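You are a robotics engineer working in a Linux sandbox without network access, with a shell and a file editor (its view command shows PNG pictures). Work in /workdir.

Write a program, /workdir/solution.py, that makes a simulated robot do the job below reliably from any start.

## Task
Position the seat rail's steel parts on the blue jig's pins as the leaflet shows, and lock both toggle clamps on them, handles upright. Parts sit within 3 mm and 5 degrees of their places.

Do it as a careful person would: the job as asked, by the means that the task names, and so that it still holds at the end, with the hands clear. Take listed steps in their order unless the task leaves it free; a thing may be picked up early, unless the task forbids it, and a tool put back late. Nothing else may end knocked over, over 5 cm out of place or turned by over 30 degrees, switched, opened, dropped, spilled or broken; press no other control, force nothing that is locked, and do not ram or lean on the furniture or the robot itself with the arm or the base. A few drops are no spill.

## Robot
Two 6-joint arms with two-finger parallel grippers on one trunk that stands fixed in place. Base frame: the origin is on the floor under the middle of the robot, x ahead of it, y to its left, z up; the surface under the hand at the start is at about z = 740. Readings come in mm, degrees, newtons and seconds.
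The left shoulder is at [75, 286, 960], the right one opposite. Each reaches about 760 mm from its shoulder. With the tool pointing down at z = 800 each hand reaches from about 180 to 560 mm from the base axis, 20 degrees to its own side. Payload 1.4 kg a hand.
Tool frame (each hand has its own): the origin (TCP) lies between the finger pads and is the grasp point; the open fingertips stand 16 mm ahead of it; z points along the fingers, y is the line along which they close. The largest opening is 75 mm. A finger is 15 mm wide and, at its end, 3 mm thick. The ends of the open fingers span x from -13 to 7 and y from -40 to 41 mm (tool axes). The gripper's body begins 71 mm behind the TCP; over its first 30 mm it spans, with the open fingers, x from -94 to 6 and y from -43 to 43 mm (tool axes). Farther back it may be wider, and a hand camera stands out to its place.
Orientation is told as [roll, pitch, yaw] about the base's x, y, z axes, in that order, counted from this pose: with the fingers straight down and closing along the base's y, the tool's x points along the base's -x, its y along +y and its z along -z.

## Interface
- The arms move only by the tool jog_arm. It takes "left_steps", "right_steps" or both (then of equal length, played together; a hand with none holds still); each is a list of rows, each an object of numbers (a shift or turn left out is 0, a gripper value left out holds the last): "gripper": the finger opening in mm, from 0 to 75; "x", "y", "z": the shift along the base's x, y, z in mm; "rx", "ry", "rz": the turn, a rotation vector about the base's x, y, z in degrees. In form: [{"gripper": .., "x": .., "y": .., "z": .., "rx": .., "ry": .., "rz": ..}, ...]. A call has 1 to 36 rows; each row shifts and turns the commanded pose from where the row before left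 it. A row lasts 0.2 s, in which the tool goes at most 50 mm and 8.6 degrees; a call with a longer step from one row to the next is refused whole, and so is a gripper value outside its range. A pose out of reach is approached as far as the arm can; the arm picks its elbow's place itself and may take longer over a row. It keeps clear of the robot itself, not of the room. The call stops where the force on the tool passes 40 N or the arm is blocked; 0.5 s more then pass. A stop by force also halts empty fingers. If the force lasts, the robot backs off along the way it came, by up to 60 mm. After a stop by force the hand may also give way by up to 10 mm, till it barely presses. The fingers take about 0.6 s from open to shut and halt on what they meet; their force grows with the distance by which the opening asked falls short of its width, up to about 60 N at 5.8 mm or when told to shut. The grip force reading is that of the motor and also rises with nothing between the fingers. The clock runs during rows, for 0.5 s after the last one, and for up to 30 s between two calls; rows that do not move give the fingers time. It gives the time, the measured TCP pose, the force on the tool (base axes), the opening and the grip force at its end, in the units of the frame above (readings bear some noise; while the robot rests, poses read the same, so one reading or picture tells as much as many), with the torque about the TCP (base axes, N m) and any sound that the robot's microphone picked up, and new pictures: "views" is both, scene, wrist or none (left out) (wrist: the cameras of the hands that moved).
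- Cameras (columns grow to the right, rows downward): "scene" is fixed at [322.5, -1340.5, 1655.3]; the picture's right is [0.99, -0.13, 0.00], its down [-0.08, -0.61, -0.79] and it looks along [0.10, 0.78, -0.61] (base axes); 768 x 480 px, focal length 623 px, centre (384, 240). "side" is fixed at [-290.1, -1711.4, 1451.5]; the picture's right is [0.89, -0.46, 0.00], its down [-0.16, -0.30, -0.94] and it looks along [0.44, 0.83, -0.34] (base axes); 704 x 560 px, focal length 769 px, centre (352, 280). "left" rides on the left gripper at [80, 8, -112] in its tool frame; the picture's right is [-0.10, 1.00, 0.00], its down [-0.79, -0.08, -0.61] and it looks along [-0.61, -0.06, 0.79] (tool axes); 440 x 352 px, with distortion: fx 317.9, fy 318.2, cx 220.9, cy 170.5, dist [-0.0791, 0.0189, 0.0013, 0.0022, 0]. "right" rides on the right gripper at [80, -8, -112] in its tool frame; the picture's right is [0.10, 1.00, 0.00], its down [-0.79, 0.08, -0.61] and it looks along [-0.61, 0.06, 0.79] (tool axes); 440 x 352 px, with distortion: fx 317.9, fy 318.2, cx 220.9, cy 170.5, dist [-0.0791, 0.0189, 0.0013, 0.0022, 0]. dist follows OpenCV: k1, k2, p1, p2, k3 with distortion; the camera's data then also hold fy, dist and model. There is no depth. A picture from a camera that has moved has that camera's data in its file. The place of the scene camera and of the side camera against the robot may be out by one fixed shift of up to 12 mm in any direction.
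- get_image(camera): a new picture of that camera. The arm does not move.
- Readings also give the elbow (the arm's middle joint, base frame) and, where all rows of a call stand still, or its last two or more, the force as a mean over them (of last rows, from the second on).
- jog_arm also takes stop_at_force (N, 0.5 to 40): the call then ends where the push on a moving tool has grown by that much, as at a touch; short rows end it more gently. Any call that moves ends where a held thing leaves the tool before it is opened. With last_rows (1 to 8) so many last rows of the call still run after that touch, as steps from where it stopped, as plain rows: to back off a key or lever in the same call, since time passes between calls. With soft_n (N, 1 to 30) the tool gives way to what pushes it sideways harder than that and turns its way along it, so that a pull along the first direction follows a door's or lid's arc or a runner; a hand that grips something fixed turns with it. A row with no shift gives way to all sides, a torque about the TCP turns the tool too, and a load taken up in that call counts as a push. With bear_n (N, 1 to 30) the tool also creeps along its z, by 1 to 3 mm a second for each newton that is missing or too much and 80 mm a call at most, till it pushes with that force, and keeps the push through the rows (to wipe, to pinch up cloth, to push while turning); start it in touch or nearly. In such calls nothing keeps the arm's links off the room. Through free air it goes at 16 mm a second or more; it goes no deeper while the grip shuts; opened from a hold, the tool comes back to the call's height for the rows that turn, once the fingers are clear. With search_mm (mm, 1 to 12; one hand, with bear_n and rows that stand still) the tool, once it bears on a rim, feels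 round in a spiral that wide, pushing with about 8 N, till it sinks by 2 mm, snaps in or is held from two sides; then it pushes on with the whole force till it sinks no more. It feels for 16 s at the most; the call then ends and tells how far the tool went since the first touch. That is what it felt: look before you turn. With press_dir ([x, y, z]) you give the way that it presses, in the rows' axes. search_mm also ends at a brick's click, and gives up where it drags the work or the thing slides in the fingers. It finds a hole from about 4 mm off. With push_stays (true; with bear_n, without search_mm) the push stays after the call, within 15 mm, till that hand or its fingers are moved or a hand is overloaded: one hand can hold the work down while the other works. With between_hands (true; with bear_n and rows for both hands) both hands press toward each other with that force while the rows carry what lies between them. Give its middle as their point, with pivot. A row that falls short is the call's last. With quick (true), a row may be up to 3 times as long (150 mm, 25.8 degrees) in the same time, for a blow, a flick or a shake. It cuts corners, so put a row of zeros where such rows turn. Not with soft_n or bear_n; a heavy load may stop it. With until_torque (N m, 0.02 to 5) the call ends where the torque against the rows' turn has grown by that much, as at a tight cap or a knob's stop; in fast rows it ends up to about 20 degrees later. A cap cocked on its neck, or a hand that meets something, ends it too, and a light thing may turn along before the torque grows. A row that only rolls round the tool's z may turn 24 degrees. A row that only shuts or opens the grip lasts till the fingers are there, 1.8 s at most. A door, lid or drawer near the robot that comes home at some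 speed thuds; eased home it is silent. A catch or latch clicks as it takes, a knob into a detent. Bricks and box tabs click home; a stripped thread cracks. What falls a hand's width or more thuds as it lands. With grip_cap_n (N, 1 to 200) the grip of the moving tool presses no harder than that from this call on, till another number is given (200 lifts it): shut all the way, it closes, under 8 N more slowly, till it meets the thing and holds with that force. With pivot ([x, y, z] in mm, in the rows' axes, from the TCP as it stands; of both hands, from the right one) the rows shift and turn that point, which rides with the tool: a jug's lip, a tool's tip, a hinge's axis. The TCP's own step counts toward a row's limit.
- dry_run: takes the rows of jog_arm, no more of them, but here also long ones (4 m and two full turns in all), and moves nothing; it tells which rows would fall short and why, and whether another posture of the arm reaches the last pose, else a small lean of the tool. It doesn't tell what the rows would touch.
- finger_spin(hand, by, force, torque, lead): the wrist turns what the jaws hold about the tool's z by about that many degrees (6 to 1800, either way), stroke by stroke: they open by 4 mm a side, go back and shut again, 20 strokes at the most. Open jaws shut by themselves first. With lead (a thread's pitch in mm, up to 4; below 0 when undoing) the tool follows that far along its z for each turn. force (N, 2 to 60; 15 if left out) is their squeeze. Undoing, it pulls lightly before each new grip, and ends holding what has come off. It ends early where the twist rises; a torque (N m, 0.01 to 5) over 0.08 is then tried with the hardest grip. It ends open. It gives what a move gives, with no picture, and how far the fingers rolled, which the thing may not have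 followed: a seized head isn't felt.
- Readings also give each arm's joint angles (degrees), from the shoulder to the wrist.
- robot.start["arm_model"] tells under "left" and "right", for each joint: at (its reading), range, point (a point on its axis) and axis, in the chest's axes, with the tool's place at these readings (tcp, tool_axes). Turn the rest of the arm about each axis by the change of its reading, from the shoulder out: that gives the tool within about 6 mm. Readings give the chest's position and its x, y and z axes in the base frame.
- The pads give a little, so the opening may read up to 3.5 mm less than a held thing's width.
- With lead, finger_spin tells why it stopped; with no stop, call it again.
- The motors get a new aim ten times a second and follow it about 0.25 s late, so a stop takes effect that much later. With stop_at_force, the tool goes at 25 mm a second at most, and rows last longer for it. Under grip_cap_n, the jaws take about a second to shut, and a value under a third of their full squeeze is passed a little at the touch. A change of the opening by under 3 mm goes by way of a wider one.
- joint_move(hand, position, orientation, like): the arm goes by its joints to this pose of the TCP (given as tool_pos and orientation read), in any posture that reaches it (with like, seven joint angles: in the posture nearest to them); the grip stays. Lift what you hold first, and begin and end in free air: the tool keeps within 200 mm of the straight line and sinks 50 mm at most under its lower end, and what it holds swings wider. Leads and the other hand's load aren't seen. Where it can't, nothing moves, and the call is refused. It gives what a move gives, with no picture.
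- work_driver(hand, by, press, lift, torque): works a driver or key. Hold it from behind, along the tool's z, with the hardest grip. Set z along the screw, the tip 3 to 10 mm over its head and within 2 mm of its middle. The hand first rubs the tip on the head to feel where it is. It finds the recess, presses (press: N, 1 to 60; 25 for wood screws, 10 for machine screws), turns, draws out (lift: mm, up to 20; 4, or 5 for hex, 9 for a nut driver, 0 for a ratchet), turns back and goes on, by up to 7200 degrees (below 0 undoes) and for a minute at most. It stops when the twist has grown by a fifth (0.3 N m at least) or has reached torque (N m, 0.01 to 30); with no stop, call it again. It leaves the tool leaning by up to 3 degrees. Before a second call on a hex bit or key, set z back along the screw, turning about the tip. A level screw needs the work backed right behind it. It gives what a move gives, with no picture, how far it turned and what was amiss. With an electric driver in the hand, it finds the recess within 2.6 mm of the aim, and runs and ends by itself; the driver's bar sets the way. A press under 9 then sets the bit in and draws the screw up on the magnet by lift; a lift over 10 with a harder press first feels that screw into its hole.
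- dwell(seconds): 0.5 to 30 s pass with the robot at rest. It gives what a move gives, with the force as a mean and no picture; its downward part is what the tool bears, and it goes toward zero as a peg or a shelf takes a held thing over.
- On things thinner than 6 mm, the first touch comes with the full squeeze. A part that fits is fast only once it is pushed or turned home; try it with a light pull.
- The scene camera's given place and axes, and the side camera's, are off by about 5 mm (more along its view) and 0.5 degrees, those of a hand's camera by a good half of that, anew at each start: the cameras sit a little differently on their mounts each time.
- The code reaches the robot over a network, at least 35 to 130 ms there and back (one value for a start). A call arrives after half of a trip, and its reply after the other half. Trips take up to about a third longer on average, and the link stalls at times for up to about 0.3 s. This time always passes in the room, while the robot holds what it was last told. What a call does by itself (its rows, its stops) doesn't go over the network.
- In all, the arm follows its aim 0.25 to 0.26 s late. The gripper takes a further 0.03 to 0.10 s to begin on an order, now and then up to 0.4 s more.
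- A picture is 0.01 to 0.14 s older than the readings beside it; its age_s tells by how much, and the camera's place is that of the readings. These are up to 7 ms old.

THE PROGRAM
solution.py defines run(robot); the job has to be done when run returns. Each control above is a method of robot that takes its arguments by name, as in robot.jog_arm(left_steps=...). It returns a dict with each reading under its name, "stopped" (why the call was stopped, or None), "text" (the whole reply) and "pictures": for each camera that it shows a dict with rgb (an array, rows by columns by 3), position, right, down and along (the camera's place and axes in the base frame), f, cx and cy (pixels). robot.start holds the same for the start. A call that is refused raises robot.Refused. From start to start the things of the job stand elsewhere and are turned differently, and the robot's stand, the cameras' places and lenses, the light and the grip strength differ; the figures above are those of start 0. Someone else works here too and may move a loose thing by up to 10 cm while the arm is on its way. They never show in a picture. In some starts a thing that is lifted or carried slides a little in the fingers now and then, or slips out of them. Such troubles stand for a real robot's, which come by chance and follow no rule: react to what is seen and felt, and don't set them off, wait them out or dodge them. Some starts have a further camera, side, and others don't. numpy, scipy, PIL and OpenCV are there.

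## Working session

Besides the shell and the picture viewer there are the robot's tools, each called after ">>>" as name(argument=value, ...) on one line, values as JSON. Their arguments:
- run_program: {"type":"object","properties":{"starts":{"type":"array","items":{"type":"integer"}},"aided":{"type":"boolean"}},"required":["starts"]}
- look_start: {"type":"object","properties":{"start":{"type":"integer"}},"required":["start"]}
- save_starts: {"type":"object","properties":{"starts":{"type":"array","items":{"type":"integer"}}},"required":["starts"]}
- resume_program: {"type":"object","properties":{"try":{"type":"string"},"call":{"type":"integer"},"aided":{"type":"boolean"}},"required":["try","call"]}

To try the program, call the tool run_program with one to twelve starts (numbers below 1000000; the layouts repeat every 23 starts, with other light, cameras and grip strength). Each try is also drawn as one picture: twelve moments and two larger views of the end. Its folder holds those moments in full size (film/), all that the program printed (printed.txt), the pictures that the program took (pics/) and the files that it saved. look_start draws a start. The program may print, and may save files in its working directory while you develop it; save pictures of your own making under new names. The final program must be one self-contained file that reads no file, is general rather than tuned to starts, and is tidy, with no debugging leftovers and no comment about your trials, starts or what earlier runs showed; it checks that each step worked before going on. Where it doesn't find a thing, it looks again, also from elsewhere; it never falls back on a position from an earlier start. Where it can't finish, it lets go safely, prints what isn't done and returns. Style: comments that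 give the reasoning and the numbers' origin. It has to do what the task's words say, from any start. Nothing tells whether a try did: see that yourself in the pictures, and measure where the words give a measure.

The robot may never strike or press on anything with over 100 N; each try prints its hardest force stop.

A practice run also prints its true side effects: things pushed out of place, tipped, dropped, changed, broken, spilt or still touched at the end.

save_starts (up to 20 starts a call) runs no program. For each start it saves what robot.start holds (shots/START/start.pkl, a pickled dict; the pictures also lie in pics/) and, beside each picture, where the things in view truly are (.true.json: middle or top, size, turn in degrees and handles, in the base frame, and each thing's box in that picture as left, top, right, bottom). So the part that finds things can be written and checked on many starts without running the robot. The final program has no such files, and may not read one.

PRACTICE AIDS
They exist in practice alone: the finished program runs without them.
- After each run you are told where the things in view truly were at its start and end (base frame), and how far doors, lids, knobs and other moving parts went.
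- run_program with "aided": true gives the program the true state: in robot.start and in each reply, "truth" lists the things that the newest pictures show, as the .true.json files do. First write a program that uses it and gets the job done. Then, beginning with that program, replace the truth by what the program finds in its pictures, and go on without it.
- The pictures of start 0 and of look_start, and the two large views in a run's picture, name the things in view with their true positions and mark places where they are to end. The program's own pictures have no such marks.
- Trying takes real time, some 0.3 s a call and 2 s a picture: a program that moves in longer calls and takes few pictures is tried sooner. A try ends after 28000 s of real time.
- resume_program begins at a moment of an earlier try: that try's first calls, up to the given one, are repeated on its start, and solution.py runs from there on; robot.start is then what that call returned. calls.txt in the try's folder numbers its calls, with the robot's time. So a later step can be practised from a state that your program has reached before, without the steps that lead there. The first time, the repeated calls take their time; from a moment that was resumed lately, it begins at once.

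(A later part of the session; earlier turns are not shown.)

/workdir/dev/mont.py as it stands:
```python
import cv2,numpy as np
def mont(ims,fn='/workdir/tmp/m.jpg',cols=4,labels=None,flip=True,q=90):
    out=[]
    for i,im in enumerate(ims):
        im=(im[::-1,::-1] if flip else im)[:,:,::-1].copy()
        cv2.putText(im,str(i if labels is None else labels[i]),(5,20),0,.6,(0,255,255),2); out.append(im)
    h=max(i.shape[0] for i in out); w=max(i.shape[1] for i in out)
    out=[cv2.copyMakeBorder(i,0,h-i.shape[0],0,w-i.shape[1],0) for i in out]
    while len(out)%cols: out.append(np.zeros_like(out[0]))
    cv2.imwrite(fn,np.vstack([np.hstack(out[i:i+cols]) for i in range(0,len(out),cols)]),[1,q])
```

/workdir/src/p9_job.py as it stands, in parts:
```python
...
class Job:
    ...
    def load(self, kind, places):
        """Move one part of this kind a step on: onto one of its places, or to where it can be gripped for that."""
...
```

```bash
cd /workdir; cat src/p5_belief.py src/p6_arm.py src/p7_room.py
```

```text
# ---------------------------------------------------------------------------- belief

class Thing:
    """A thing of the job. Its pose is that of its parent (the room, a hand or the jig), then
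    its pivot, then an uncertain twist, then the rest."""

    def __init__(self, kind):
        self.kind, self.parent, self.pivot, self.rest = kind, None, np.eye(4), np.eye(4)
        self.known = False  # found, and not missed since
        self.sightings = 0  # plain views of it since it was found
        self.grip = None  # how it was last taken
        self.fit = None  # its good fit in the newest picture, if there was one


class Belief:
    """A Kalman filter over the errors of the arms and cameras and the poses of the things."""

    # An arm's errors: the zeros of its joints, their yield to gravity, and a twist each at the
    # shoulder and the tool. Usual values (for the right arm) and spreads are from calibrating
    # both arms on the jig; the spreads have room to spare.
    ARM_USUAL = np.r_[[0.0] * 6, 0.4, 0.15, 0.6, -0.55, 0, -0.3, -3.4, -0.12, -1.14, 0, 0.5, 0.5, -2.3, 0.14, -0.25, 0.3]
    ARM_SPREAD = np.r_[1, 1, 1, 3, 3, 3, [0.3] * 4, 10, 4, 3, 0.25, 0.25, 0.05, [1.0] * 3, [0.2] * 3]
    BACKLASH = 0.08  # of joint 1, which no weight holds to one side
    # What this model leaves; it is a new error after some 25 degrees of travel.
    DRIFT, DRIFT_TRAVEL = np.array([0.6, 0.6, 0.6, 0.15, 0.15, 0.15]), 25.0
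    HAND_CAMERA = np.array([2.5, 2.5, 3.0, 0.3, 0.3, 0.3])
    ROOM_CAMERA = np.array([9.0, 9.0, 10.0, 0.5, 0.5, 0.5])

    def __init__(self, joints):
        self.x, self.P, self.slots = np.zeros(0), np.zeros((0, 0)), {}
        self.q, self.mounts, self.play = dict(joints), dict(MOUNT), dict.fromkeys(HANDS, 0.0)
        for hand in HANDS:
            self.renew((hand, "arm"), self.ARM_SPREAD)
            self.renew((hand, "drift"), self.DRIFT)
            self.renew((hand, "camera"), self.HAND_CAMERA)

    def renew(self, key, sigmas):
        """Forget all about one block of unknowns."""
        if key not in self.slots:
            self.slots[key] = np.arange(len(sigmas)) + len(self.x)
            self.x, self.P = np.pad(self.x, (0, len(sigmas))), np.pad(self.P, (0, len(sigmas)))
        k = self.slots[key]
        self.x[k], self.P[k], self.P[:, k] = 0, 0, 0
        self.P[k, k] = np.square(sigmas)

    def loosen(self, key, sigmas):
        self.P[self.slots[key], self.slots[key]] += np.square(sigmas)

    def put(self, thing, T, sigmas, parent=None, pivot=None):
        """Begin anew with a thing at T in its parent's frame."""
        thing.parent, thing.pivot, thing.known = parent, T if pivot is None else pivot, True
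        thing.rest = inv(thing.pivot) @ T
        self.renew(thing, sigmas)

    def add_camera(self, camera, picture):
        U, _, Vt = np.linalg.svd(np.c_[picture["right"], picture["down"], picture["along"]])
        self.mounts[camera] = pose(U @ Vt, picture["position"])
        self.renew((camera, "camera"), self.ROOM_CAMERA)

    def moved(self, hand, q):
        k, kept = self.slots[hand, "drift"], math.exp(-np.linalg.norm(q - self.q[hand]) / self.DRIFT_TRAVEL)
        self.play[hand] = np.clip(self.play[hand] + q[0] - self.q[hand][0], -self.BACKLASH, self.BACKLASH)
        self.q[hand] = q
        self.x[k] *= kept
        self.P[k] *= kept
        self.P[:, k] *= kept
        self.loosen((hand, "drift"), self.DRIFT * math.sqrt(1 - kept ** 2))

    def tool(self, hand, q=None):
        """Where the fingers truly are when the motors read q."""
        q, e = self.q[hand] if q is None else q, self.ARM_USUAL + self.x[self.slots[hand, "arm"]]
        upper, fore, wrist, tilt = np.sin(np.radians([q[1], q[1] + q[2] - FOREARM_BEND, q[1] + q[2] + q[3], q[4] - 90]))
        levers = np.array([upper + 0.6 * fore + 0.2 * wrist - 1.2, fore + 0.4 * wrist - 1, wrist - 0.2, tilt])  # of its weight
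        true = q + e[:6] + np.concatenate([[-self.play[hand]], e[6:10] * levers, [0]])
        s = SIDE[hand]
        mirror, shoulder = np.array([1, s, 1, s, 1, s]), shift(60, -300 * s, 960)
        return (shoulder @ twist(e[10:16] * mirror) @ inv(shoulder) @ forward(hand, true)
                @ twist(e[16:] * mirror + self.x[self.slots[hand, "drift"]]))

    def joints(self, hand, T):
        """What the motors have to read for the fingers to be at T truly."""
        wanted = inverse(hand, T)
        q = wanted - self.x[self.slots[hand, "arm"][:6]]
        for _ in range(2 if leeway(q) > -8 else 0):
            q = q + wanted - inverse(hand, self.tool(hand, q))
        return q

    def camera(self, name):
        mount = self.mounts[name] @ twist(self.x[self.slots[name, "camera"]])
        return self.tool(name) @ mount if name in HANDS else mount

    def place(self, thing):
        """The pose in the room of a thing, or of a hand by its name."""
        if thing is None or thing in HANDS:
            return np.eye(4) if thing is None else self.tool(thing)
        return self.place(thing.parent) @ thing.pivot @ twist(self.x[self.slots[thing]]) @ thing.rest

    def unknowns(self, thing):
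        if thing is None or thing in HANDS:
            return [] if thing is None else [(thing, "arm"), (thing, "drift")]
        return [thing] + self.unknowns(thing.parent)

    def seen_from(self, camera, thing):
        """A thing's pose in a camera's frame, and how it twists with each unknown."""
        ends = [set(self.unknowns(camera if camera in HANDS else None)), set(self.unknowns(thing))]
        T, J = inv(self.camera(camera)) @ self.place(thing), np.zeros((6, len(self.x)))
        for key in (ends[0] ^ ends[1]) | {(camera, "camera")}:
            for i in self.slots[key]:
                self.x[i] += 0.01
                J[:, i] = untwist(inv(self.camera(camera) @ T) @ self.place(thing)) / 0.01
                self.x[i] -= 0.01
        return T, J

    def sight(self, view, thing, kind, blockers=(), doubt=None):
        """Fit a thing about where it is believed to be, or within a further doubt; None if it is out of view."""
        T, J = self.seen_from(view.camera, thing)
        # A fit is never better than the wire model: 0.2 mm across the view, 0.3 % of the distance along it.
        line = T[:3, :3].T @ carry(T, kind.wire.points.mean(0))
        floor = np.diag([0.2] * 3 + [0.1] * 3) ** 2
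        floor[:3, :3] += np.outer(line, line) * 0.003 ** 2
        extra = 0 if doubt is None else J[:, self.slots[thing]] * np.square(doubt) @ J[:, self.slots[thing]].T
        fit = match(view, kind, T, J @ self.P @ J.T + floor + extra, blockers)
        if fit is not None:
            fit.floor, fit.doubt = floor, doubt
        return fit

    def learn(self, camera, thing, fit):
        """The filter's update from a fit."""
        if fit.doubt is not None:
            self.loosen(thing, fit.doubt)
        T, J = self.seen_from(camera, thing)
        S, error = J @ self.P @ J.T + fit.floor, untwist(inv(T) @ fit.pose)
        gain = self.P @ J.T @ np.linalg.inv(S)
        self.x += gain @ error
        if np.abs(error[3:]).max() > 1:  # so large a step isn't linear; make up for it
            aim = fit.pose @ twist(-fit.floor @ np.linalg.solve(S, error))
            T, J = self.seen_from(camera, thing)
            S = J @ self.P @ J.T + fit.floor
            gain = self.P @ J.T @ np.linalg.inv(S)
            self.x += gain @ untwist(inv(T) @ aim)
        self.P -= gain @ (S - np.linalg.inv(np.linalg.inv(S) + fit.information)) @ gain.T
        self.P = (self.P + self.P.T) / 2


# ---------------------------------------------------------------------------- motion

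class Setback(Exception):
    """A step didn't work out; it may when tried again."""


class Arm:
    """Drives one arm by its joints, in the angles that its motors read."""

    # A moving joint trails its command by this much (measured by creeping to and fro).
    FRICTION = np.array([0.33, 1.0, 0.7, 0.75, 0.65, 0.55])

    def __init__(self, robot, hand):
        self.robot, self.hand = robot, hand
        self.q = read_joints(robot.start, hand)
        self.aim = self.q.copy()  # the command, which the rows add to
        self.gap = robot.start[hand + "_finger_gap"]
        self.sag, self.friction = np.zeros(6), self.FRICTION.copy()
        self.on_move = lambda hand, q: None

    def play(self, aims, gap=None, **options):
        """Send joint commands as rows, cut to the longest step that a row may take."""
        rows, q = [], self.aim
        for aim in aims:
            step = untwist(inv(forward(self.hand, q)) @ forward(self.hand, aim))
            pieces = int(max(np.linalg.norm(step[:3]) / 46, np.linalg.norm(step[3:]) / 8)) + 1
            poses = [forward(self.hand, q + (aim - q) * i / pieces) for i in range(pieces + 1)]
            for A, B in zip(poses, poses[1:]):
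                values = np.r_[B[:3, 3] - A[:3, 3], untwist(B @ inv(A))[3:]]
                rows.append(dict(zip(("x", "y", "z", "rx", "ry", "rz"), map(float, values))))
            q = aim
        if gap is not None:
            rows[0]["gripper"] = float(np.clip(gap, 0, 75))
        self.aim = q
        for first in range(0, len(rows), 36):
            reply = self.robot.jog_arm(**{self.hand + "_steps": rows[first:first + 36]}, **options)
            self.q, self.gap = read_joints(reply, self.hand), reply[self.hand + "_finger_gap"]
            if reply["stopped"] or "out of reach" in reply["text"]:
                self.aim = self.q.copy()  # the robot has dropped the rest of the command
                break
        self.on_move(self.hand, self.q)
        if reply["stopped"]:
            raise Setback(reply["stopped"])
        return reply

    def glide(self, path, speed=1.0, gap=None):
        """Go through joint waypoints, easing in and out of each leg and leading each joint by its friction."""
        aims, q = [], self.q
        for goal in path:
            poses = [forward(self.hand, q + (goal - q) * i / 4) for i in range(5)]
            steps = np.array([untwist(inv(A) @ B) for A, B in zip(poses, poses[1:])])
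            # Full speed is 36 mm or 6.5 degrees a row; faster, the soft arm swings past its goal.
            length = 4 * max(np.linalg.norm(steps[:, :3], axis=1).max() / 36, np.linalg.norm(steps[:, 3:], axis=1).max() / 6.5) / speed
            count = math.ceil(length + min(3.0, 2.5 * math.sqrt(length)))
            pace = np.minimum(np.minimum(np.arange(count), np.arange(count)[::-1]) + 1, 4)
            lead = self.sag + self.friction * np.clip((goal - q) / 0.3, -1, 1)
            leg = [q + (goal - q) * part + lead for part in np.cumsum(pace) / pace.sum()]
            if aims and len(aims) + len(leg) > 32:
                self.play(aims, gap)
                aims = []
            aims, q = aims + leg, goal
        self.play(aims + [aims[-1], aims[-1], q + self.sag], gap)

    def nudge(self, goal, learn=True):
        """A small move. The command goes past the goal by the friction and returns to it, so no force is left."""
        error = goal - self.q
        way = np.sign(error) * (np.abs(error) > 0.1)  # a smaller step would be lost in the joints' jitter
        rest = np.where(way, goal, self.q) + self.sag
        self.play([rest + way * self.friction] * 2 + [rest])
        if learn:
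            missed = np.clip(goal - self.q, -1.5, 1.5) * np.abs(way)
            self.sag += 0.4 * missed
            self.friction = np.clip(self.friction + 0.2 * missed * way, 0.6 * self.FRICTION, 2 * self.FRICTION)

    def grip(self, gap):
        self.play([self.aim] * 3, gap)


# ------------------------------------------------------------------------------ room

class Room:
    """The things of the job: finds them, keeps track of them and tells how near an arm comes to them."""

    # The table in front of the robot's shelf, as far as the arms could reach.
    CELLS = np.array([(x, y, TABLE_Z) for x in range(170, 840, 20) for y in range(-760, 761, 20)])
    ZONE = Body([box(160, 850, -770, 770, TABLE_Z, TABLE_Z + 40)])
    SLID = np.array([4, 1.5, 4, 4, 8, 4])  # how far a part may slide in the fingers between two looks

    def __init__(self, robot, arms):
        self.robot, self.arms = robot, arms
        self.belief = Belief({hand: arm.q for hand, arm in arms.items()})
        self.jig, self.leaflet, self.clamps = Thing(JIG), Thing(LEAFLET), [Thing(CLAMP), Thing(CLAMP)]
        self.parts = [Thing(kind) for kind, places in STEPS for _ in places]
        self.unseen = np.ones(len(self.CELLS))  # how likely each cell is to hold a missing thing
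        self.seen_at = []  # where parts have lain
        self.jig_views = dict.fromkeys(HANDS, 0)
        self.lenses = {hand: View(hand, robot.start["pictures"][hand]) for hand in HANDS}  # for planning views
        for view in self.lenses.values():
            self.mask_hand(view)

    def place(self, thing):
        return self.belief.place(thing)

    def missing(self):
        return [thing for thing in [self.jig, self.leaflet] + self.parts if not thing.known]

    def held(self, hand):
        return next((part for part in self.parts if part.known and part.parent == hand), None)

    def lose(self, thing):
        """A thing isn't where it was. It was moved by 100 mm at most, or fell not much farther."""
        distance = np.linalg.norm(self.CELLS[:, :2] - self.place(thing)[:2, 3], axis=1)
        self.unseen = np.maximum(self.unseen, 0.02 + np.exp(-0.5 * (distance / 90) ** 2))
        thing.known, thing.parent, thing.sightings = False, None, 0

    def solids(self, skip=()):
        """Each known obstacle's body and pose."""
        things = [self.jig, self.leaflet] + self.clamps + self.parts
        feet = [(CLAMP_FOOT, self.place(self.jig) @ axle) for axle in CLAMP_AXLES if self.jig.known]
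        return [(thing.kind.body, self.place(thing)) for thing in things if thing.known and thing not in skip] + feet

    def arm_cloud(self, hand):
        cloud = hand_balls(self.arms[hand].gap)
        return np.vstack([balls(carry(self.belief.tool(hand), cloud[:, :3]), cloud[:, 3]), link_balls(hand, self.arms[hand].q)])

    def look(self, camera, doubts={}):
        """Take a picture and learn from it all that it shows. doubts: how far some things may be off."""
        picture = self.robot.get_image(camera=camera)["pictures"][camera]
        if camera not in self.belief.mounts:
            self.belief.add_camera(camera, picture)
        view = View(camera, picture)
        self.mask_robot(view)
        # The jig comes first: it tells the most about where the camera is.
        things = [self.jig] + self.parts + self.clamps + [self.leaflet]
        for thing in things:
            thing.fit = None
            if thing.known:
                self.track(view, thing, doubts.get(thing))
        if self.missing():
            self.search(view)
        if camera in HANDS and self.jig.fit:
            self.jig_views[camera] += self.jig.fit.share > 0.3
        self.seen_at += [self.place(part)[:2, 3] for part in self.parts if part.fit and part.parent is None and part.sightings > 1]
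        return view

    def mask_hand(self, view):
        hand, belief, gap = view.camera, self.belief, self.arms[view.camera].gap
        if gap > 60 and not self.held(hand):  # the open fingers tell how the camera sits on the hand
            fit = belief.sight(view, hand, Fingers(hand, gap))
            if fit and fit.quality > 0.5:
                belief.learn(hand, hand, fit)
        rack = box(-30, 8, -gap / 2 - 27, 33 - gap / 2, -70, -58) * (1, SIDE[hand], 1)
        gripper = Body([V for solid in FINGER for V in finger_pair(solid, gap)] + [rack, box(-94, 3, -60, 60, -101, -66)])
        view.mask |= view.outline(gripper, inv(belief.camera(hand)) @ belief.tool(hand), 3)
        view.mask[300:] = 1  # the gripper's body

    def mask_robot(self, view):
        camera, belief = view.camera, self.belief
        if camera in HANDS:
            self.mask_hand(view)
        C = inv(belief.camera(camera))
        view.mask |= view.outline(SHELF, C, 4)
        for hand in HANDS:
            cloud = link_balls(hand, belief.q[hand])[:12] if hand == camera else self.arm_cloud(hand)
            view.cover(balls(carry(C, cloud[:, :3]), cloud[:, 3]))
        view.edge_maps = {}

    def blockers(self, camera, thing):
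        """The other bodies that may stand between a camera and a thing, in the camera's frame."""
        C = inv(self.belief.camera(camera))
        aim, found = carry(C @ self.place(thing), thing.kind.body.middle), []
        for body, T in self.solids(skip=[thing]):
            middle = carry(C @ T, body.middle)
            nearest = aim * np.clip(middle @ aim / (aim @ aim), 0, 1)
            if np.linalg.norm(middle - nearest) < body.radius + thing.kind.body.radius:
                found.append((body, C @ T))
        return found

    def track(self, view, thing, doubt):
        """Fit a known thing. A loose one that should be in plain view and isn't is lost."""
        belief, kind = self.belief, thing.kind
        points = carry(inv(belief.camera(view.camera)) @ self.place(thing), kind.skin)
        shown, distance = view.shows(points).mean(), np.linalg.norm(points.mean(0))
        if shown == 0 or (kind.body.radius * view.focal[0] / distance < 7):  # too small to be fitted
            return
        blockers = self.blockers(view.camera, thing)
        fit = belief.sight(view, thing, kind, blockers)
        loose = thing in self.parts and thing.parent is None
        if doubt is None and (loose or thing.parent == view.camera):
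            doubt = kind.spread if loose else self.SLID
        if doubt is not None:
            other = belief.sight(view, thing, kind, blockers, doubt)
            if other and other.good and not (fit and fit.good and other.score < 1.1 * fit.score + 2):
                fit = other
        plain = bool(fit) and fit.share > 0.6 and distance < 500
        if fit and fit.good:
            belief.learn(view.camera, thing, fit)
            thing.fit, thing.sightings = fit, thing.sightings + plain
        elif loose and plain:
            self.lose(thing)

    def search(self, view):
        """Look for the missing things in what is left of a picture."""
        belief, camera = self.belief, view.camera
        cells = carry(inv(belief.camera(camera)), self.CELLS)
        if view.shows(cells).sum() < 20:
            return
        colours = view.colours(view.project(cells[view.shows(cells)]))
        # Big things first, so that their holes and corners aren't taken for small ones.
        for kinds in ([JIG], [LEAFLET], [CHANNEL, PANEL], [SEAT, BELT, BULKHEAD], [NUT]):
            if kinds[0].body.radius < 100 and not (camera in HANDS and self.jig.known):
                break  # the room's camera is too far off to tell the small parts apart
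            missing = {thing.kind: thing for thing in self.missing() if thing.kind in kinds}
            hidden = self.hidden(view) if missing else None
            finds = [find for thing in missing.values() for find in self.candidates(view, thing, colours, hidden)]
            taken = []
            for _, kind, T in sorted(finds, key=lambda find: -find[0]):
                thing = next((thing for thing in self.missing() if thing.kind is kind), None)
                if thing and all(kind.body.distance(carry(inv(T), spots)).min() > 0 for spots in taken):
                    belief.put(thing, T, kind.spread)
                    self.track(view, thing, None)
                    thing.known = thing.fit is not None
                taken.append(carry(T, kind.skin))
            if kinds == [JIG] and missing and self.jig.known:
                for clamp, axle in zip(self.clamps, CLAMP_AXLES):
                    belief.put(clamp, axle @ pose(rx(-CLAMP_OPEN)), [0.3, 0.3, 0.3, 2, 0.2, 0.2], parent=self.jig)
        # Bare table holds nothing. Where something odd shows, a closer look may tell more.
        pixels, hidden = view.project(carry(inv(belief.camera(camera)), self.CELLS)), self.hidden(view)
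        odd = cv2.dilate(((colours["bare"] < 0.5) & ~hidden).astype(np.uint8), np.ones((13, 13), np.uint8))
        self.unseen *= np.where(view.shows(cells) & ~view.sample(hidden, pixels), np.where(view.sample(odd, pixels), 0.7, 0.1), 0.95)

    def hidden(self, view):
        """The pixels that the robot and the known things take up."""
        C = inv(self.belief.camera(view.camera))
        return view.mask + sum(view.outline(body, C @ T, 2) for body, T in self.solids()) > 0

    def candidates(self, view, thing, colours, hidden):
        """Places in a picture where both the edges and the colours are those of a thing: (score, kind, pose)."""
        belief, camera, kind = self.belief, view.camera, thing.kind
        C = belief.camera(camera)
        zone = view.outline(self.ZONE, inv(C), 0) if kind is not LEAFLET else 1
        marked, bare = np.where(hidden, 0.3, colours[kind.colour] * zone), np.where(hidden, 0.6, colours["bare"])
        finds = []
        for T in propose(view, C, kind, marked, bare):
            if (kind.body.radius < 100 and apart(T, C) > 550) or (kind is LEAFLET and T[:2, 0] @ T[:2, 3] < 0):
                continue  # too far to be told apart, or a leaflet that faces away from the robot
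            belief.put(thing, T, kind.spread)
            fit = belief.sight(view, thing, kind, self.blockers(camera, thing))
            if fit and fit.good and kind is JIG:  # only its label tells its two ends apart
                belief.put(thing, C @ fit.pose @ pose(rz(180)), kind.spread)
                fit = max(fit, belief.sight(view, thing, kind) or fit, key=lambda fit: fit.score)
            thing.known = False
            if fit and fit.quality > 0.55 and fit.share > (0.7 if thing in self.parts else 0.4):
                inside, around = (view.project(carry(fit.pose, spots)) for spots in (kind.marks, kind.fringe))
                if view.sample(marked, inside).mean() * view.sample(bare, around).mean() > 0.25:
                    found = C @ fit.pose
                    finds.append((fit.score * fit.quality, kind, lying(*found[:2, 3], math.degrees(math.atan2(found[1, 0], found[0, 0])))))
        return finds
```

```bash
cd /workdir; cat src/p8_plan.py src/p9_job.py; cat dev/env.py
```

```text
# -------------------------------------------------------------------------- planning

class Grip:
    """One way to hold a part: the tool's pose in the part's frame, and the jaws' openings."""

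    def __init__(self, tool, width, cost=0.0):
        self.pose, self.width, self.cost = tool, width, cost
        # To come, to hold and to leave. A width below 0 means that the jaws spread to hold.
        self.wide, self.shut, self.free = min(abs(width + 14), 75), 0 if width > 0 else 75, abs(width + 7)


def grips_for(kind):
    """Each pinch from both sides, at each pitch about its closing axis that keeps the hand off the part."""
    grips = []
    for (spot, turn, width), turned, flip, pitch in itertools.product(kind.pinches, kind.turns, (0, 180), range(-30, 41, 10)):
        R = rz(turn + flip) @ ry(-pitch) @ DOWN
        tip = np.add(spot, (0, 0, HALF_TIP * abs(math.sin(math.radians(pitch)))))  # its lower corner stays as high
        # Pitched fingers hold a long part at a corner only, about which it can swing.
        grip = Grip(turned @ pose(R, tip - R @ FINGERTIP), width, (pitch / (10 if kind.body.radius > 100 else 30)) ** 2)
        cloud = hand_balls(grip.free)
        if ((kind.body.distance(carry(grip.pose, cloud[:, :3])) - cloud[:, 3]).min() > 0.5
                and not any(np.allclose(grip.pose, other.pose, atol=0.01) for other in grips)):
            grips.append(grip)
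    return grips


GRIPS = {kind: grips_for(kind) for kind, _ in STEPS}


class Place:
    """Where a part is to go: on the jig, with its pins' tips standing that far through it, or on the table."""

    def __init__(self, T, jig=None, through=0.0):
        self.pose, self.jig, self.through = T, jig, through


class Space:
    """The obstacles for one arm, as they stand now."""

    FAR = 60.0  # no distance beyond this matters
    LEVERS = np.radians([600, 600, 480, 280, 220, 150])  # mm that a degree of each joint moves the hand at most
    RAISED = np.array([10.0, 90.0, 65.0, 90.0])  # joints 2 to 5 with the hand high over the table and drawn in

    def __init__(self, room, hand, skip=()):
        self.belief, self.hand = room.belief, hand
        solids = room.solids(skip=[room.held(hand), *skip]) + [(SHELF, np.eye(4))]
        if not room.jig.known:  # stay over anything as tall as the clamps
            solids.append((Body([box(160, 900, -900, 900, TABLE_Z, TABLE_Z + 190)]), np.eye(4)))
        if not room.leaflet.known:  # and out of the far half of the table
            solids.append((Body([box(520, 900, -900, 900, TABLE_Z, TABLE_Z + 280)]), np.eye(4)))
        self.solids = [(body, inv(T), carry(T, body.middle)) for body, T in solids]
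        other = HANDS[hand == HANDS[0]]
        rough = np.vstack([BODY_BALLS[-5:], [(-35, 0, -50, 90)]])
        self.other = np.vstack([balls(carry(self.belief.tool(other), rough[:, :3]), rough[:, 3]), link_balls(other, self.belief.q[other])])

    def gaps(self, q, cloud):
        """The distances of the hand's cloud, and of the forearm, from each obstacle near them."""
        links, points = link_balls(self.hand, q), carry(self.belief.tool(self.hand, q), cloud[:, :3])
        arms = np.vstack([self.other, links[:12]])
        gaps = [(cdist(points, arms[:, :3]) - arms[:, 3] - cloud[:, 3:]).min(), (points[:, 2] - cloud[:, 3]).min() - TABLE_Z]
        points, radii = np.vstack([points, links[12:, :3]]), np.concatenate([cloud[:, 3], links[12:, 3]])
        low, high = (points - radii[:, None]).min(0), (points + radii[:, None]).max(0)
        for body, into, middle in self.solids:
            if np.linalg.norm(middle - middle.clip(low, high)) < body.radius + self.FAR:
                local = carry(into, points)
                near = np.linalg.norm(local - local.clip(body.low, body.high), axis=1) - radii < self.FAR
                gaps.append((body.distance(local[near]) - radii[near]).min(initial=self.FAR))
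        return np.minimum(gaps, self.FAR)

    def cost(self, poses, cloud, margin=1.0):
        """How awkward it is to have the tool at these poses; infinite out of reach or too near something."""
        joints = []
        for T in poses:
            joints.append(self.belief.joints(self.hand, T))
            if leeway(joints[-1]) < 1:
                return math.inf
        worst = 0.0
        for q in joints:
            gaps = self.gaps(q, cloud)
            if gaps.min() < margin:
                return math.inf
            worst = max(worst, 4 * np.exp(-gaps / 4).sum() + 3 * math.exp(-leeway(q) / 5))
        return worst

    def route(self, goal, cloud, margin):
        """The shortest of some chains of joint waypoints that keeps a margin, or as much of it as its ends have."""
        start, tool = self.belief.q[self.hand], lambda q: self.belief.tool(self.hand, q)
        ends = [(tool(q), self.gaps(q, cloud).min()) for q in (start, goal)]

        def clear(a, b):
            length, done = np.abs(b - a) @ self.LEVERS, 0.0
            while done < length:
                q = a + (b - a) * done / length
                spare = self.gaps(q, cloud).min() - min(margin, *(gap - 2 + 0.2 * apart(tool(q), T) for T, gap in ends))
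                if spare < 0:
                    return False
                done += max(spare, 10)
            return True

        def waypoint(near, far):
            up, drawn, rolled, swung = RANDOM.random(4) ** (1, 1.5, 3, 4)
            q = inverse(self.hand, shift(z=180 * up) @ forward(self.hand, near))
            q[1:5] += (self.RAISED - q[1:5]) * drawn
            q[[0, 5]] += (far - q)[[0, 5]] * (swung, rolled)
            return q.clip(JOINT_MIN, JOINT_MAX)

        chains = [[goal]] + [[waypoint(*pair) for pair, chance in (((start, goal), 0.3), ((start, goal), 0.6), ((goal, start), 0.7))
                              if RANDOM.random() < chance] + [goal] for _ in range(200)]
        chains = chains[:1] + [chain for chain in chains if len(chain) > 1]
        chains.sort(key=lambda chain: sum(80 + np.linalg.norm((b - a) * self.LEVERS) for a, b in zip([start] + chain, chain)))
        return next((chain for chain in chains if all(clear(a, b) for a, b in zip([start] + chain, chain))), None)


class Planner:
    """Chooses grips, places to set a part down on the way, and places to look from."""

    def __init__(self, room):
        self.room, self.belief = room, room.belief

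    def pose_of(self, place):
        return self.room.place(place.jig) @ place.pose

    def rise(self, T):
        """How far a part at T is lifted straight up: clear of the pins' tips on the jig, else clear of its neighbours."""
        local = inv(self.room.place(self.room.jig)) @ T
        on_jig = np.all(np.abs(local[:2, 3]) < JIG.body.high[:2])
        return max(35.0, LONG_TIP + 18 - local[2, 3]) if on_jig else 35.0

    def stance(self, space, T, grip, gap):
        """The cost of a grip on a part at T, with the way straight up from there."""
        if leeway(inverse(space.hand, T @ grip.pose)) < -8:
            return math.inf
        return space.cost([shift(z=z) @ T @ grip.pose for z in np.linspace(0, self.rise(T), 5)], hand_balls(gap))

    def move(self, part, places):
        """The best next move of a part toward one of these places: (cost, hand, grip, place)."""
        room, kind, here = self.room, part.kind, self.room.place(part)
        spaces = {hand: Space(room, hand, skip=[part]) for hand in HANDS}
        if part.parent in HANDS:
            starts = [(0.0, part.parent, Grip(inv(here) @ self.belief.tool(part.parent), part.grip.width))]
        else:
            starts = self.ranked((grip.cost + self.stance(spaces[hand], here, grip, grip.wide), hand, grip)
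                                 for hand in HANDS for grip in GRIPS[kind])
        goals = [Place(place.pose @ turn, place.jig, place.through) for place in places for turn in kind.turns]
        direct = self.ranked((cost + self.stance(spaces[hand], self.pose_of(goal), grip, grip.free), hand, grip, goal)
                             for cost, hand, grip in starts for goal in goals)
        # Setting a part down and taking it anew is worth it only to avoid a very tight or stretched move.
        detour = 6.0
        if not starts or (direct and direct[0][0] < detour):
            return direct[0] if direct else None
        ends = self.ranked((grip.cost + self.stance(spaces[hand], self.pose_of(goal), grip, grip.free), hand, grip)
                           for hand in HANDS for grip in GRIPS[kind] for goal in goals)
        options = direct[:1]
        for spot in itertools.islice(self.free_spots(part), 150):
            second = min((cost + self.stance(spaces[hand], spot, grip, grip.wide) for cost, hand, grip in ends[:6]), default=math.inf)
            if second < math.inf:
                options += self.ranked((detour + cost + second + self.stance(spaces[hand], spot, grip, grip.wide) + apart(spot, here) / 300,
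                                        hand, grip, Place(spot)) for cost, hand, grip in starts[:6])[:1]
            if len(options) > 12:
                break
        return next(iter(self.ranked(options)), None)

    @staticmethod
    def ranked(options):
        return sorted((option for option in options if option[0] < math.inf), key=lambda option: option[0])

    def free_spots(self, part):
        """Poses on the bare table between the robot and the leaflet, 25 mm clear of all else."""
        room, solids = self.room, [(body, inv(T)) for body, T in self.room.solids(skip=[part])]
        # The table is known to reach as far as the things that were found on it.
        low, high = np.min(room.seen_at, axis=0), np.max(room.seen_at, axis=0)
        for _ in range(3000):
            spot = lying(*RANDOM.uniform(low, high), RANDOM.uniform(0, 360))
            points = carry(spot, part.kind.skin[::3])
            if (points[:, 0].min() > 200 and np.all(points[:, :2] > low - 45) and np.all(points[:, :2] < high + 45)
                    and all(body.distance(carry(into, points)).min() > 25 for body, into in solids)):
                yield spot

    def viewpoint(self, hand, point, R, distance, margin):
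        """Joints that put a point on the tool's axis, with the tool about that far off and turned about as R."""
        space, cloud = Space(self.room, hand), hand_balls(75)
        for spread in np.linspace(0, 1.5, 150):
            turned = twist(np.r_[0, 0, 0, RANDOM.normal(0, spread, 3) * (20, 20, 50)])[:3, :3] @ R
            T = pose(turned, point - turned @ (0, 0, distance + 100 * spread * RANDOM.random()))
            eye = carry(T, MOUNT[hand][:3, 3])
            blocked = any(body.hides(carry(into, eye), carry(into, point[None]))[0] for body, into, _ in space.solids)
            if not blocked and space.cost([T], cloud, margin) < math.inf:
                yield self.belief.joints(hand, T)

    def lookouts(self, wanted, hands, margin):
        """Poses of either hand, best first, by how much of the wanted cells they show: (hand, joints)."""
        room, options = self.room, []
        cells, wanted = room.CELLS[wanted > 0.02 * wanted.max()], wanted[wanted > 0.02 * wanted.max()]
        for hand in hands:
            space, view = Space(room, hand), room.lenses[hand]
            for _ in range(120):
                point = cells[RANDOM.choice(len(cells), p=wanted / wanted.sum())]
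                heading = math.degrees(math.atan2(point[1] + 300 * SIDE[hand], point[0] - 60))
                R = rz(heading + RANDOM.uniform(-110, 110)) @ ry(RANDOM.uniform(-35, 35)) @ DOWN
                T = pose(R, point - R @ (MOUNT[hand][:3, 3] + RANDOM.uniform(300, 480) * np.array([-0.4, 0, 0.92])))
                q = self.belief.joints(hand, T)
                if leeway(q) > 2 and space.gaps(q, hand_balls(75)).min() > margin:
                    C = T @ MOUNT[hand]
                    seen = carry(inv(C), cells)
                    # A cell counts if a part on it would be in view whole, and near enough to be told.
                    shown = np.all([view.shows(seen + step) for step in ((30, 30, 0), (-30, -30, 0), (30, -30, 0), (-30, 30, 0))], axis=0)
                    shown &= np.linalg.norm(seen, axis=1) < 490
                    for body, into, _ in space.solids:
                        if body.radius > 150 and shown.any():
                            shown[shown] = ~body.hides(carry(into, C[:3, 3]), carry(into, cells[shown] + (0, 0, 5)))
                    effort = np.linalg.norm((q - self.belief.q[hand]) * Space.LEVERS)
                    options.append((wanted @ shown / (1 + effort / 2000), hand, q))
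        return [option[1:] for option in sorted(options, key=lambda option: -option[0])]


# ------------------------------------------------------------------------------- job

class Job:
    """The steps of the leaflet. One arm works at a time; the other waits drawn in, at its own side."""

    ATTEMPTS = 8

    def __init__(self, robot):
        self.arms = {hand: Arm(robot, hand) for hand in HANDS}
        self.room = Room(robot, self.arms)
        self.belief, self.planner = self.room.belief, Planner(self.room)
        self.cameras = [camera for camera in robot.start["pictures"] if camera not in HANDS]
        self.parked = dict.fromkeys(HANDS, False)
        self.loaded = {}  # each part that is on the jig, and its place
        for hand, arm in self.arms.items():
            arm.on_move = self.belief.moved

    # ---- moving

    def margin(self, hand):
        """Room to keep on the way. An arm is some 30 mm off until the jig has been seen from it."""
        return 18.0 if self.room.jig_views[hand] >= 2 else 45.0

    def travel(self, hand, goal, gap=None):
        """Go to these joint angles round all obstacles."""
        arm, part = self.arms[hand], self.room.held(hand)
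        cloud = hand_balls(max(arm.gap, gap or 0))
        if part:
            cloud = np.vstack([cloud, balls(carry(inv(self.belief.tool(hand)) @ self.room.place(part), part.kind.skin), 0)])
        space = Space(self.room, hand)
        path = space.route(goal, cloud, self.margin(hand)) or space.route(goal, cloud, self.margin(hand) / 2)
        if path is None:
            raise Setback(f"the {hand} arm has no clear way")
        self.parked[hand] = False
        arm.glide(path, 0.7 if part else 1.0, gap)
        if np.abs(arm.q - goal).max() > 5:
            raise Setback(f"the {hand} arm didn't get where it was sent")

    def park(self, hand):
        if not self.parked[hand]:
            turn = rz(-25 * SIDE[hand])
            self.travel(hand, inverse(hand, pose(turn @ ry(-5) @ DOWN, (60, -300 * SIDE[hand], 1040) + turn @ (200, 0, 0))), 75)
            self.parked[hand] = True

    def use(self, hand):
        self.park(HANDS[hand == HANDS[0]])

    def miss(self, hand, aim, spots):
        """How far some spots of the tool frame are from where the aim puts them: across, and too high."""
        error = carry(self.belief.tool(hand), spots) - carry(aim, spots)
        return np.linalg.norm(error[:, :2], axis=1).max(), error[:, 2].mean()

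    def slide(self, hand, aim):
        """Go straight and slowly, in pieces short enough for the joints' arcs not to matter."""
        start = self.belief.tool(hand)
        step = untwist(inv(start) @ aim)
        pieces = int(np.linalg.norm(step[:3]) / 28) + 1
        path = [self.belief.joints(hand, start @ twist(step * (k + 1) / pieces)) for k in range(pieces)]
        self.arms[hand].glide([q.clip(JOINT_MIN - 2, JOINT_MAX + 2) for q in path], 0.3)

    def settle(self, hand, aim, spots, tolerance):
        """Nudge the arm until the spots are within a tolerance of their aim."""
        for tries in range(10):
            across, high = self.miss(hand, aim, spots)
            if across < tolerance * (1 + 0.07 * tries) and abs(high) < 2 * tolerance:
                return
            self.arms[hand].nudge(self.belief.joints(hand, aim))
        raise Setback(f"the {hand} arm won't come to rest at its aim")

    def look_at(self, hand, thing, point, R, distance, doubt=None):
        """Look at a thing from about that far along the tool's axis; from elsewhere if that doesn't show it."""
        for tries in range(3):
            goals = self.planner.viewpoint(hand, point, R, distance + 30 * tries, self.margin(hand))
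            goal = next(itertools.islice(goals, 12 * tries, None), None)
            if goal is not None:
                self.travel(hand, goal, 75)
                self.room.look(hand, {thing: doubt})
                if not thing.known or (thing.fit and thing.fit.share > 0.3):
                    break
        return thing.known and thing.fit is not None

    # ---- finding

    def survey(self):
        """Look round until every thing is found and each loose part has been seen plainly twice."""
        room = self.room
        for looks in range(40):
            doubtful = [part for part in room.parts if part.known and part.parent is None and part.sightings < 2]
            raw = [hand for hand in HANDS if room.jig_views[hand] < 2]
            if not (room.missing() or doubtful or raw):
                return
            if looks % 10 == 0 and (looks or not room.jig.known):
                for hand in HANDS:
                    self.park(hand)
                room.unseen = np.maximum(room.unseen, 0.05)
                for camera in self.cameras:
                    if room.missing():
                        room.look(camera)
            near = lambda thing, size: np.exp(-0.5 * np.square((room.CELLS - room.place(thing)[:3, 3]) / size).sum(1))
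            if room.jig.known and raw:
                wanted, hands = near(room.jig, 60), raw[:1]
            else:
                wanted = room.unseen * bool(room.missing()) * (near(room.jig, 250) if room.jig.known else 1)
                wanted, hands = wanted + sum(near(part, 20) for part in doubtful) * max(wanted.max(), 0.01), HANDS
            for hand, goal in self.planner.lookouts(wanted, hands, max(map(self.margin, hands)) + 5)[:3]:
                try:
                    self.use(hand)
                    self.travel(hand, goal, 75)
                except Setback:
                    continue
                room.look(hand)
                break
        if room.missing():
            raise Setback("not found: " + ", ".join(thing.kind.name for thing in room.missing()))

    # ---- loading

    def pick(self, part, hand, grip):
        room, belief, arm, kind = self.room, self.belief, self.arms[hand], part.kind
        aim = lambda height=0.0: shift(z=height) @ room.place(part) @ grip.pose
        planned, tips = aim(), FINGERTIP[None]
        self.use(hand)
        if not self.look_at(hand, part, carry(room.place(part), (0, 0, kind.body.high[2] + 2)), planned[:3, :3], 100):
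            raise Setback(f"the {kind.name} isn't where it was")
        if self.planner.stance(Space(room, hand, skip=[part]), room.place(part), grip, grip.wide) == math.inf:
            raise Setback(f"the {kind.name} lies otherwise than it seemed")
        rise = self.planner.rise(room.place(part))
        self.travel(hand, belief.joints(hand, aim(rise)), grip.wide)
        room.look(hand)
        if part.fit is None or apart(aim(), planned) > 20:
            raise Setback(f"the {kind.name} isn't where it was")
        self.settle(hand, aim(rise), tips, 2.5)
        self.slide(hand, aim(rise / 2.5))
        self.settle(hand, aim(rise / 2.5), tips, 2.0)
        self.slide(hand, aim(1))
        self.settle(hand, aim(), tips, 1.2)
        # The closing jaws centre the part and square it to the pads; the rest stays as it was.
        slack = untwist(inv(aim()) @ belief.tool(hand)) * (1, 0, 1, 0, 1, 0)
        arm.grip(grip.shut)
        part.grip = grip
        belief.put(part, inv(grip.pose @ twist(slack)), [1.2, 0.8, 1.2, 2, 2, 2], parent=hand, pivot=shift(*FINGERTIP))
        self.slide(hand, shift(z=rise) @ belief.tool(hand))
        self.check_hold(part, hand)

    def check_hold(self, part, hand):
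        """See how the part sits in the fingers."""
        for doubt in (Room.SLID, 2.5 * Room.SLID):
            self.room.look(hand, {part: doubt})
            if part.fit:
                return
        self.room.lose(part)
        raise Setback(f"the {part.kind.name} isn't in the fingers")

    def put(self, part, hand, place):
        room, belief, arm, kind = self.room, self.belief, self.arms[hand], part.kind
        held = lambda: inv(belief.tool(hand)) @ room.place(part)
        aim = lambda height: shift(z=height) @ self.planner.pose_of(place) @ inv(held())
        holes = lambda: carry(held(), kind.holes)
        rise, hover = self.planner.rise(self.planner.pose_of(place)), place.through + 5
        self.travel(hand, belief.joints(hand, aim(rise)))
        self.check_hold(part, hand)
        self.settle(hand, aim(rise), holes(), 2.0)
        self.slide(hand, aim(hover + 3))
        if place.jig:
            self.check_hold(part, hand)
            self.settle(hand, aim(hover), holes(), 1.0)
        # Down in short steps: a part that has missed its pin holds the soft arm back.
        for height in [h for h in (hover - 9, hover - 17, *np.arange(hover - 29, 0, -12)) if h > 2] + [-0.5]:
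            for _ in range(3):
                arm.nudge(belief.joints(hand, aim(height)), learn=False)
                if self.miss(hand, aim(height), holes())[1] < 2.5:
                    break
            else:
                raise Setback(f"the {kind.name} doesn't go down")
        arm.grip(part.grip.free)
        belief.put(part, place.pose, [0.5, 0.5, 0.3, 0.3, 0.3, 1.5] if place.jig else [2, 2, 0.3, 0.1, 0.1, 2], parent=place.jig)
        self.slide(hand, shift(z=rise) @ belief.tool(hand))
        point = carry(room.place(part), (0, -15 * (kind is not NUT), kind.body.high[2] + 1))
        if not self.look_at(hand, part, point, belief.tool(hand)[:3, :3], 100, [2, 2, 3, 3, 3, 5] if place.jig else None):
            if part.known:
                room.lose(part)
            raise Setback(f"the {kind.name} isn't where it was put")

    def seated(self, part, place):
        """Whether a part is within 2 mm and 3.5 degrees of a place: the task's limits, less what a fit may be off."""
        error = untwist(inv(self.planner.pose_of(place)) @ self.room.place(part))
        return np.linalg.norm(error[:3]) < 2 and np.linalg.norm(error[3:]) < 3.5

    def load(self, kind, places):
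        """Move one part of this kind a step on: onto one of its places, or to where it can be gripped for that."""
        room = self.room
        parts = [part for part in room.parts if part.known and part.parent in HANDS]
        if not parts:
            self.survey()
            parts = [part for part in room.parts if part.kind is kind and part not in self.loaded]
        moves = [(*move, part) for part in parts if (move := self.planner.move(part, places))]
        if not moves:
            raise Setback(f"no grip on the {kind.name} is within reach")
        _, hand, grip, place, part = min(moves, key=lambda move: move[0])
        if part.parent != hand:
            self.pick(part, hand, grip)
        self.put(part, hand, place)
        if place.jig:
            if not self.seated(part, place):
                raise Setback(f"the {kind.name} doesn't sit right")
            self.loaded[part] = min(places, key=lambda other: apart(other.pose, place.pose))

    def back_off(self):
        """After a setback: open an empty hand a little and go straight up, clear of the pins."""
        for hand, arm in self.arms.items():
            low = TABLE_Z + LONG_TIP + 40 - carry(self.belief.tool(hand), FINGERTIP)[2]
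            if low > 0:
                self.slide(hand, shift(z=min(low, 70)) @ self.belief.tool(hand))

    def insist(self, step, done):
        for _ in range(self.ATTEMPTS):
            try:
                step()
            except Setback as setback:
                print("Trying again:", setback)
                self.back_off()
            if done():
                return
        raise Setback("too many attempts")

    def run(self):
        self.survey()
        for kind, spots in STEPS:
            places = [Place(pose(rz(turn), (0, y, z)), self.room.jig, tip - z - kind.holes[0, 2]) for y, z, turn, tip in spots]
            free = lambda: [place for place in places if place not in self.loaded.values()]
            self.insist(lambda: self.load(kind, free()), lambda: not free())
        for hand in HANDS:
            self.park(hand)


def run(robot):
    Job(robot).run()
import sys,pickle,glob,time,os,json; sys.path.insert(0,'/workdir/dev')
for f in sorted(glob.glob('/workdir/src/p*.py')): exec(compile(open(f).read(),f,'exec'))
from mont import mont
np.set_printoptions(precision=2,suppress=True,linewidth=170)
def draw(view,items,k=2,gamma=0.7,crop=None,mask=False):
    im=(255*(view.rgb/255.)**gamma).astype(np.uint8)
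    if mask: im[view.mask>0]//=2
    im=cv2.resize(im,None,fx=k,fy=k,interpolation=cv2.INTER_CUBIC); allp=[]
    for kind,T,*rest in items:
        tr=Trace(view,kind,T,rest[0] if rest else ())
        if not len(tr.points): continue
        uv=(tr.at(T)[0]+.5)*k-.5; allp.append(uv)
        for u in uv: cv2.circle(im,tuple(np.rint(u*16).astype(int)),10,rest[1] if len(rest)>1 else (255,0,0),-1,cv2.LINE_AA,4)
    if crop and allp:
        c=(allp[0].min(0)+allp[0].max(0))/2; x=int(np.clip(c[0]-crop/2,0,im.shape[1]-crop)); y=int(np.clip(c[1]-crop/2,0,im.shape[0]-crop)); im=im[y:y+crop,x:x+crop]
    return im
KIND={'deep rail channel':CHANNEL,'shallow closing panel':PANEL,'dark bulkhead':BULKHEAD,'weld nut':NUT,'seat bracket':SEAT,'belt bracket':BELT}
LAY=pickle.load(open('/workdir/tmp/layouts.pkl','rb')); LAY[20]['jig']=(588,22,45)
K2={'channel':CHANNEL,'panel':PANEL,'bulkhead':BULKHEAD,'nut':NUT,'seat':SEAT,'belt':BELT}
def truths(s):
    out=[]
    for n,x,y,yaw in LAY[s%23]['parts']:
        if n in K2: k=K2[n]; out.append((k,lying(x,y,yaw-90)@shift(0,-k.body.middle[1],0)))
    return out
def calviews(s):
    for e in pickle.load(open(f'/workdir/tmp/cal{s}.pkl','rb')):
        v=View(e['hand'],e['pic']); v.mask=e['mask']; v.cam=e['cam']; v.e=e; v.s=s; yield v
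```

View /workdir/start0/pics/000_scene.png

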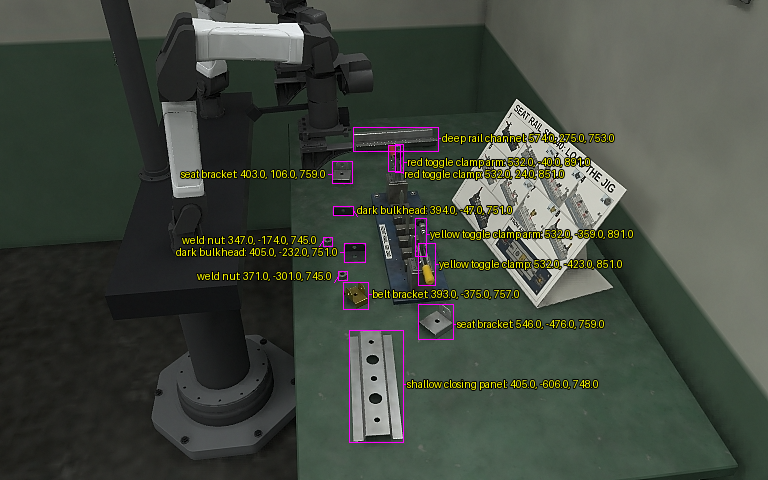

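```bash
cd /workdir; cat solution.py | head -60; ls runs; ls runs/010*; tail -5 runs/010*/calls.txt | cut -c1-300; python3 -c "
import json;d=json.load(open('shots/0/pics/000_scene.true.json'));print(json.dumps(d)[:3500])"
```

```text
"""Load the seat rail's steel parts on the blue jig's pins and lock both toggle clamps.

The arms are soft and truly lie up to 6 degrees from where they are read, while a
hole has to meet its pin within 3 mm. So everything is done by sight:

* Wire models of the fingers, the jig and the parts are fitted to the edges in the
  pictures, and one Kalman filter turns these fits into the places of the things and
  the errors of the arms and cameras.
* For each part a grip is chosen that is within reach and clear both where the part
  lies and on its pins. Where there is none, the part is first set down elsewhere.
* Every step is checked in a new picture before the next one begins.

Units are mm and degrees; a pose is a 4 x 4 matrix.
"""
import itertools
import math

import cv2
import numpy as np
from scipy.spatial import ConvexHull

TABLE_Z = 740.0  # from the robot's data sheet; the filter takes up the last millimetres
HANDS = ("right", "left")
SIDE = {"right": 1.0, "left": -1.0}  # the left arm is the mirror image of the right one
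RANDOM = np.random.default_rng(0)


# ---------------------------------------------------------------------------- poses

def rx(angle):
    c, s = math.cos(math.radians(angle)), math.sin(math.radians(angle))
    return np.array([[1, 0, 0], [0, c, -s], [0, s, c]])


def ry(angle):
    c, s = math.cos(math.radians(angle)), math.sin(math.radians(angle))
    return np.array([[c, 0, s], [0, 1, 0], [-s, 0, c]])


def rz(angle):
    c, s = math.cos(math.radians(angle)), math.sin(math.radians(angle))
    return np.array([[c, -s, 0], [s, c, 0], [0, 0, 1]])


def pose(R=None, p=(0, 0, 0)):
    T = np.eye(4)
    T[:3, 3] = p
    if R is not None:
        T[:3, :3] = R
    return T


def shift(x=0.0, y=0.0, z=0.0):
    return pose(None, (x, y, z))


def lying(x, y, yaw):
    """The pose of a thing that lies on the table."""
    return pose(rz(yaw), (x, y, TABLE_Z))

003_start20
004_start3
005_start3
006_start3
007_start3
008_start0
008_start1
008_start2
009_start0
009_start1
010_start0
010_start12
010_start13
010_start22
010_start5
010_start9
runs/010_start0:
calls.txt
film
film.png
log.pkl
pics
printed.txt
solution.py

runs/010_start12:
calls.txt
film
film.png
log.pkl
pics
printed.txt
solution.py

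runs/010_start13:
calls.txt
film
film.png
log.pkl
pics
printed.txt
solution.py

runs/010_start22:
calls.txt
film
film.png
log.pkl
pics
printed.txt
solution.py

runs/010_start5:
calls.txt
film
film.png
log.pkl
pics
printed.txt
solution.py

runs/010_start9:
calls.txt
film
film.png
log.pkl
pics
printed.txt
solution.py
{"time_s": 0.0, "things": [{"name": "deep rail channel", "centre": [574.0, 275.0, 753.0], "size": [240.0, 84.0, 26.0], "yaw": -179.0, "tilt": 0, "foot_top_z": [740.0, 766.0], "box": [353, 127, 438, 151]}, {"name": "shallow closing panel", "centre": [405.0, -606.0, 748.0], "size": [240.0, 84.0, 16.0], "yaw": -94.0, "tilt": 0, "foot_top_z": [740.0, 756.0], "box": [349, 330, 403, 442]}, {"name": "dark bulkhead", "centre": [405.0, -232.0, 751.0], "size": [37.0, 49.0, 23.0], "yaw": 85.0, "tilt": 0, "foot_top_z": [740.0, 763.0], "box": [344, 243, 365, 262]}, {"name": "weld nut", "centre": [371.0, -301.0, 745.0], "size": [19.0, 22.0, 10.0], "yaw": 10.0, "tilt": 0, "foot_top_z": [740.0, 750.0], "box": [338, 271, 347, 280]}, {"name": "seat bracket", "centre": [403.0, 106.0, 759.0], "size": [51.0, 52.0, 39.0], "yaw": -98.0, "tilt": 0, "foot_top_z": [740.0, 779.0], "box": [332, 161, 352, 183]}, {"name": "dark bulkhead", "centre": [394.0, -47.0, 751.0], "size": [37.0, 49.0, 23.0], "yaw": -98.0, "tilt": 0, "foot_top_z": [740.0, 763.0], "box": [333, 206, 353, 215]}, {"name": "weld nut", "centre": [347.0, -174.0, 745.0], "size": [19.0, 22.0, 10.0], "yaw": 47.0, "tilt": 0, "foot_top_z": [740.0, 750.0], "box": [323, 237, 332, 246]}, {"name": "seat bracket", "centre": [546.0, -476.0, 759.0], "size": [51.0, 52.0, 39.0], "yaw": -147.0, "tilt": 0, "foot_top_z": [740.0, 779.0], "box": [418, 304, 453, 339]}, {"name": "belt bracket", "centre": [393.0, -375.0, 757.0], "size": [33.0, 52.0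, 35.0], "yaw": -152.0, "tilt": 0, "foot_top_z": [740.0, 775.0], "box": [343, 282, 368, 309]}, {"name": "yellow toggle clamp arm", "centre": [532.0, -359.0, 891.0], "moves": "turns", "axis": [1.0, 0.0, 0.0], "pivot": [532.0, -365.0, 848.0], "now": 88.0, "shut_open": [-3.0, 91.0], "box": [415, 218, 426, 256]}, {"name": "red toggle clamp arm", "centre": [532.0, -40.0, 891.0], "moves": "turns", "axis": [-1.0, 0.0, 0.0], "pivot": [532.0, -35.0, 848.0], "now": 88.0, "shut_open": [-3.0, 91.0], "box": [395, 144, 403, 172]}, {"name": "red toggle clamp", "centre": [532.0, 24.0, 851.0], "handles": [[532.0, 43.0, 850.0]], "moves": "turns", "axis": [-1.0, 0.0, 0.0], "pivot": [532.0, -35.0, 848.0], "now": 88.0, "shut_open": [0.0, 88.0], "box": [388, 145, 400, 171]}, {"name": "yellow toggle clamp", "centre": [532.0, -423.0, 851.0], "handles": [[532.0, -443.0, 850.0]], "moves": "turns", "axis": [1.0, 0.0, 0.0], "pivot": [532.0, -365.0, 848.0], "now": 88.0, "shut_open": [0.0, 88.0], "box": [418, 243, 435, 285]}]}tail: option used in invalid context -- 5
```

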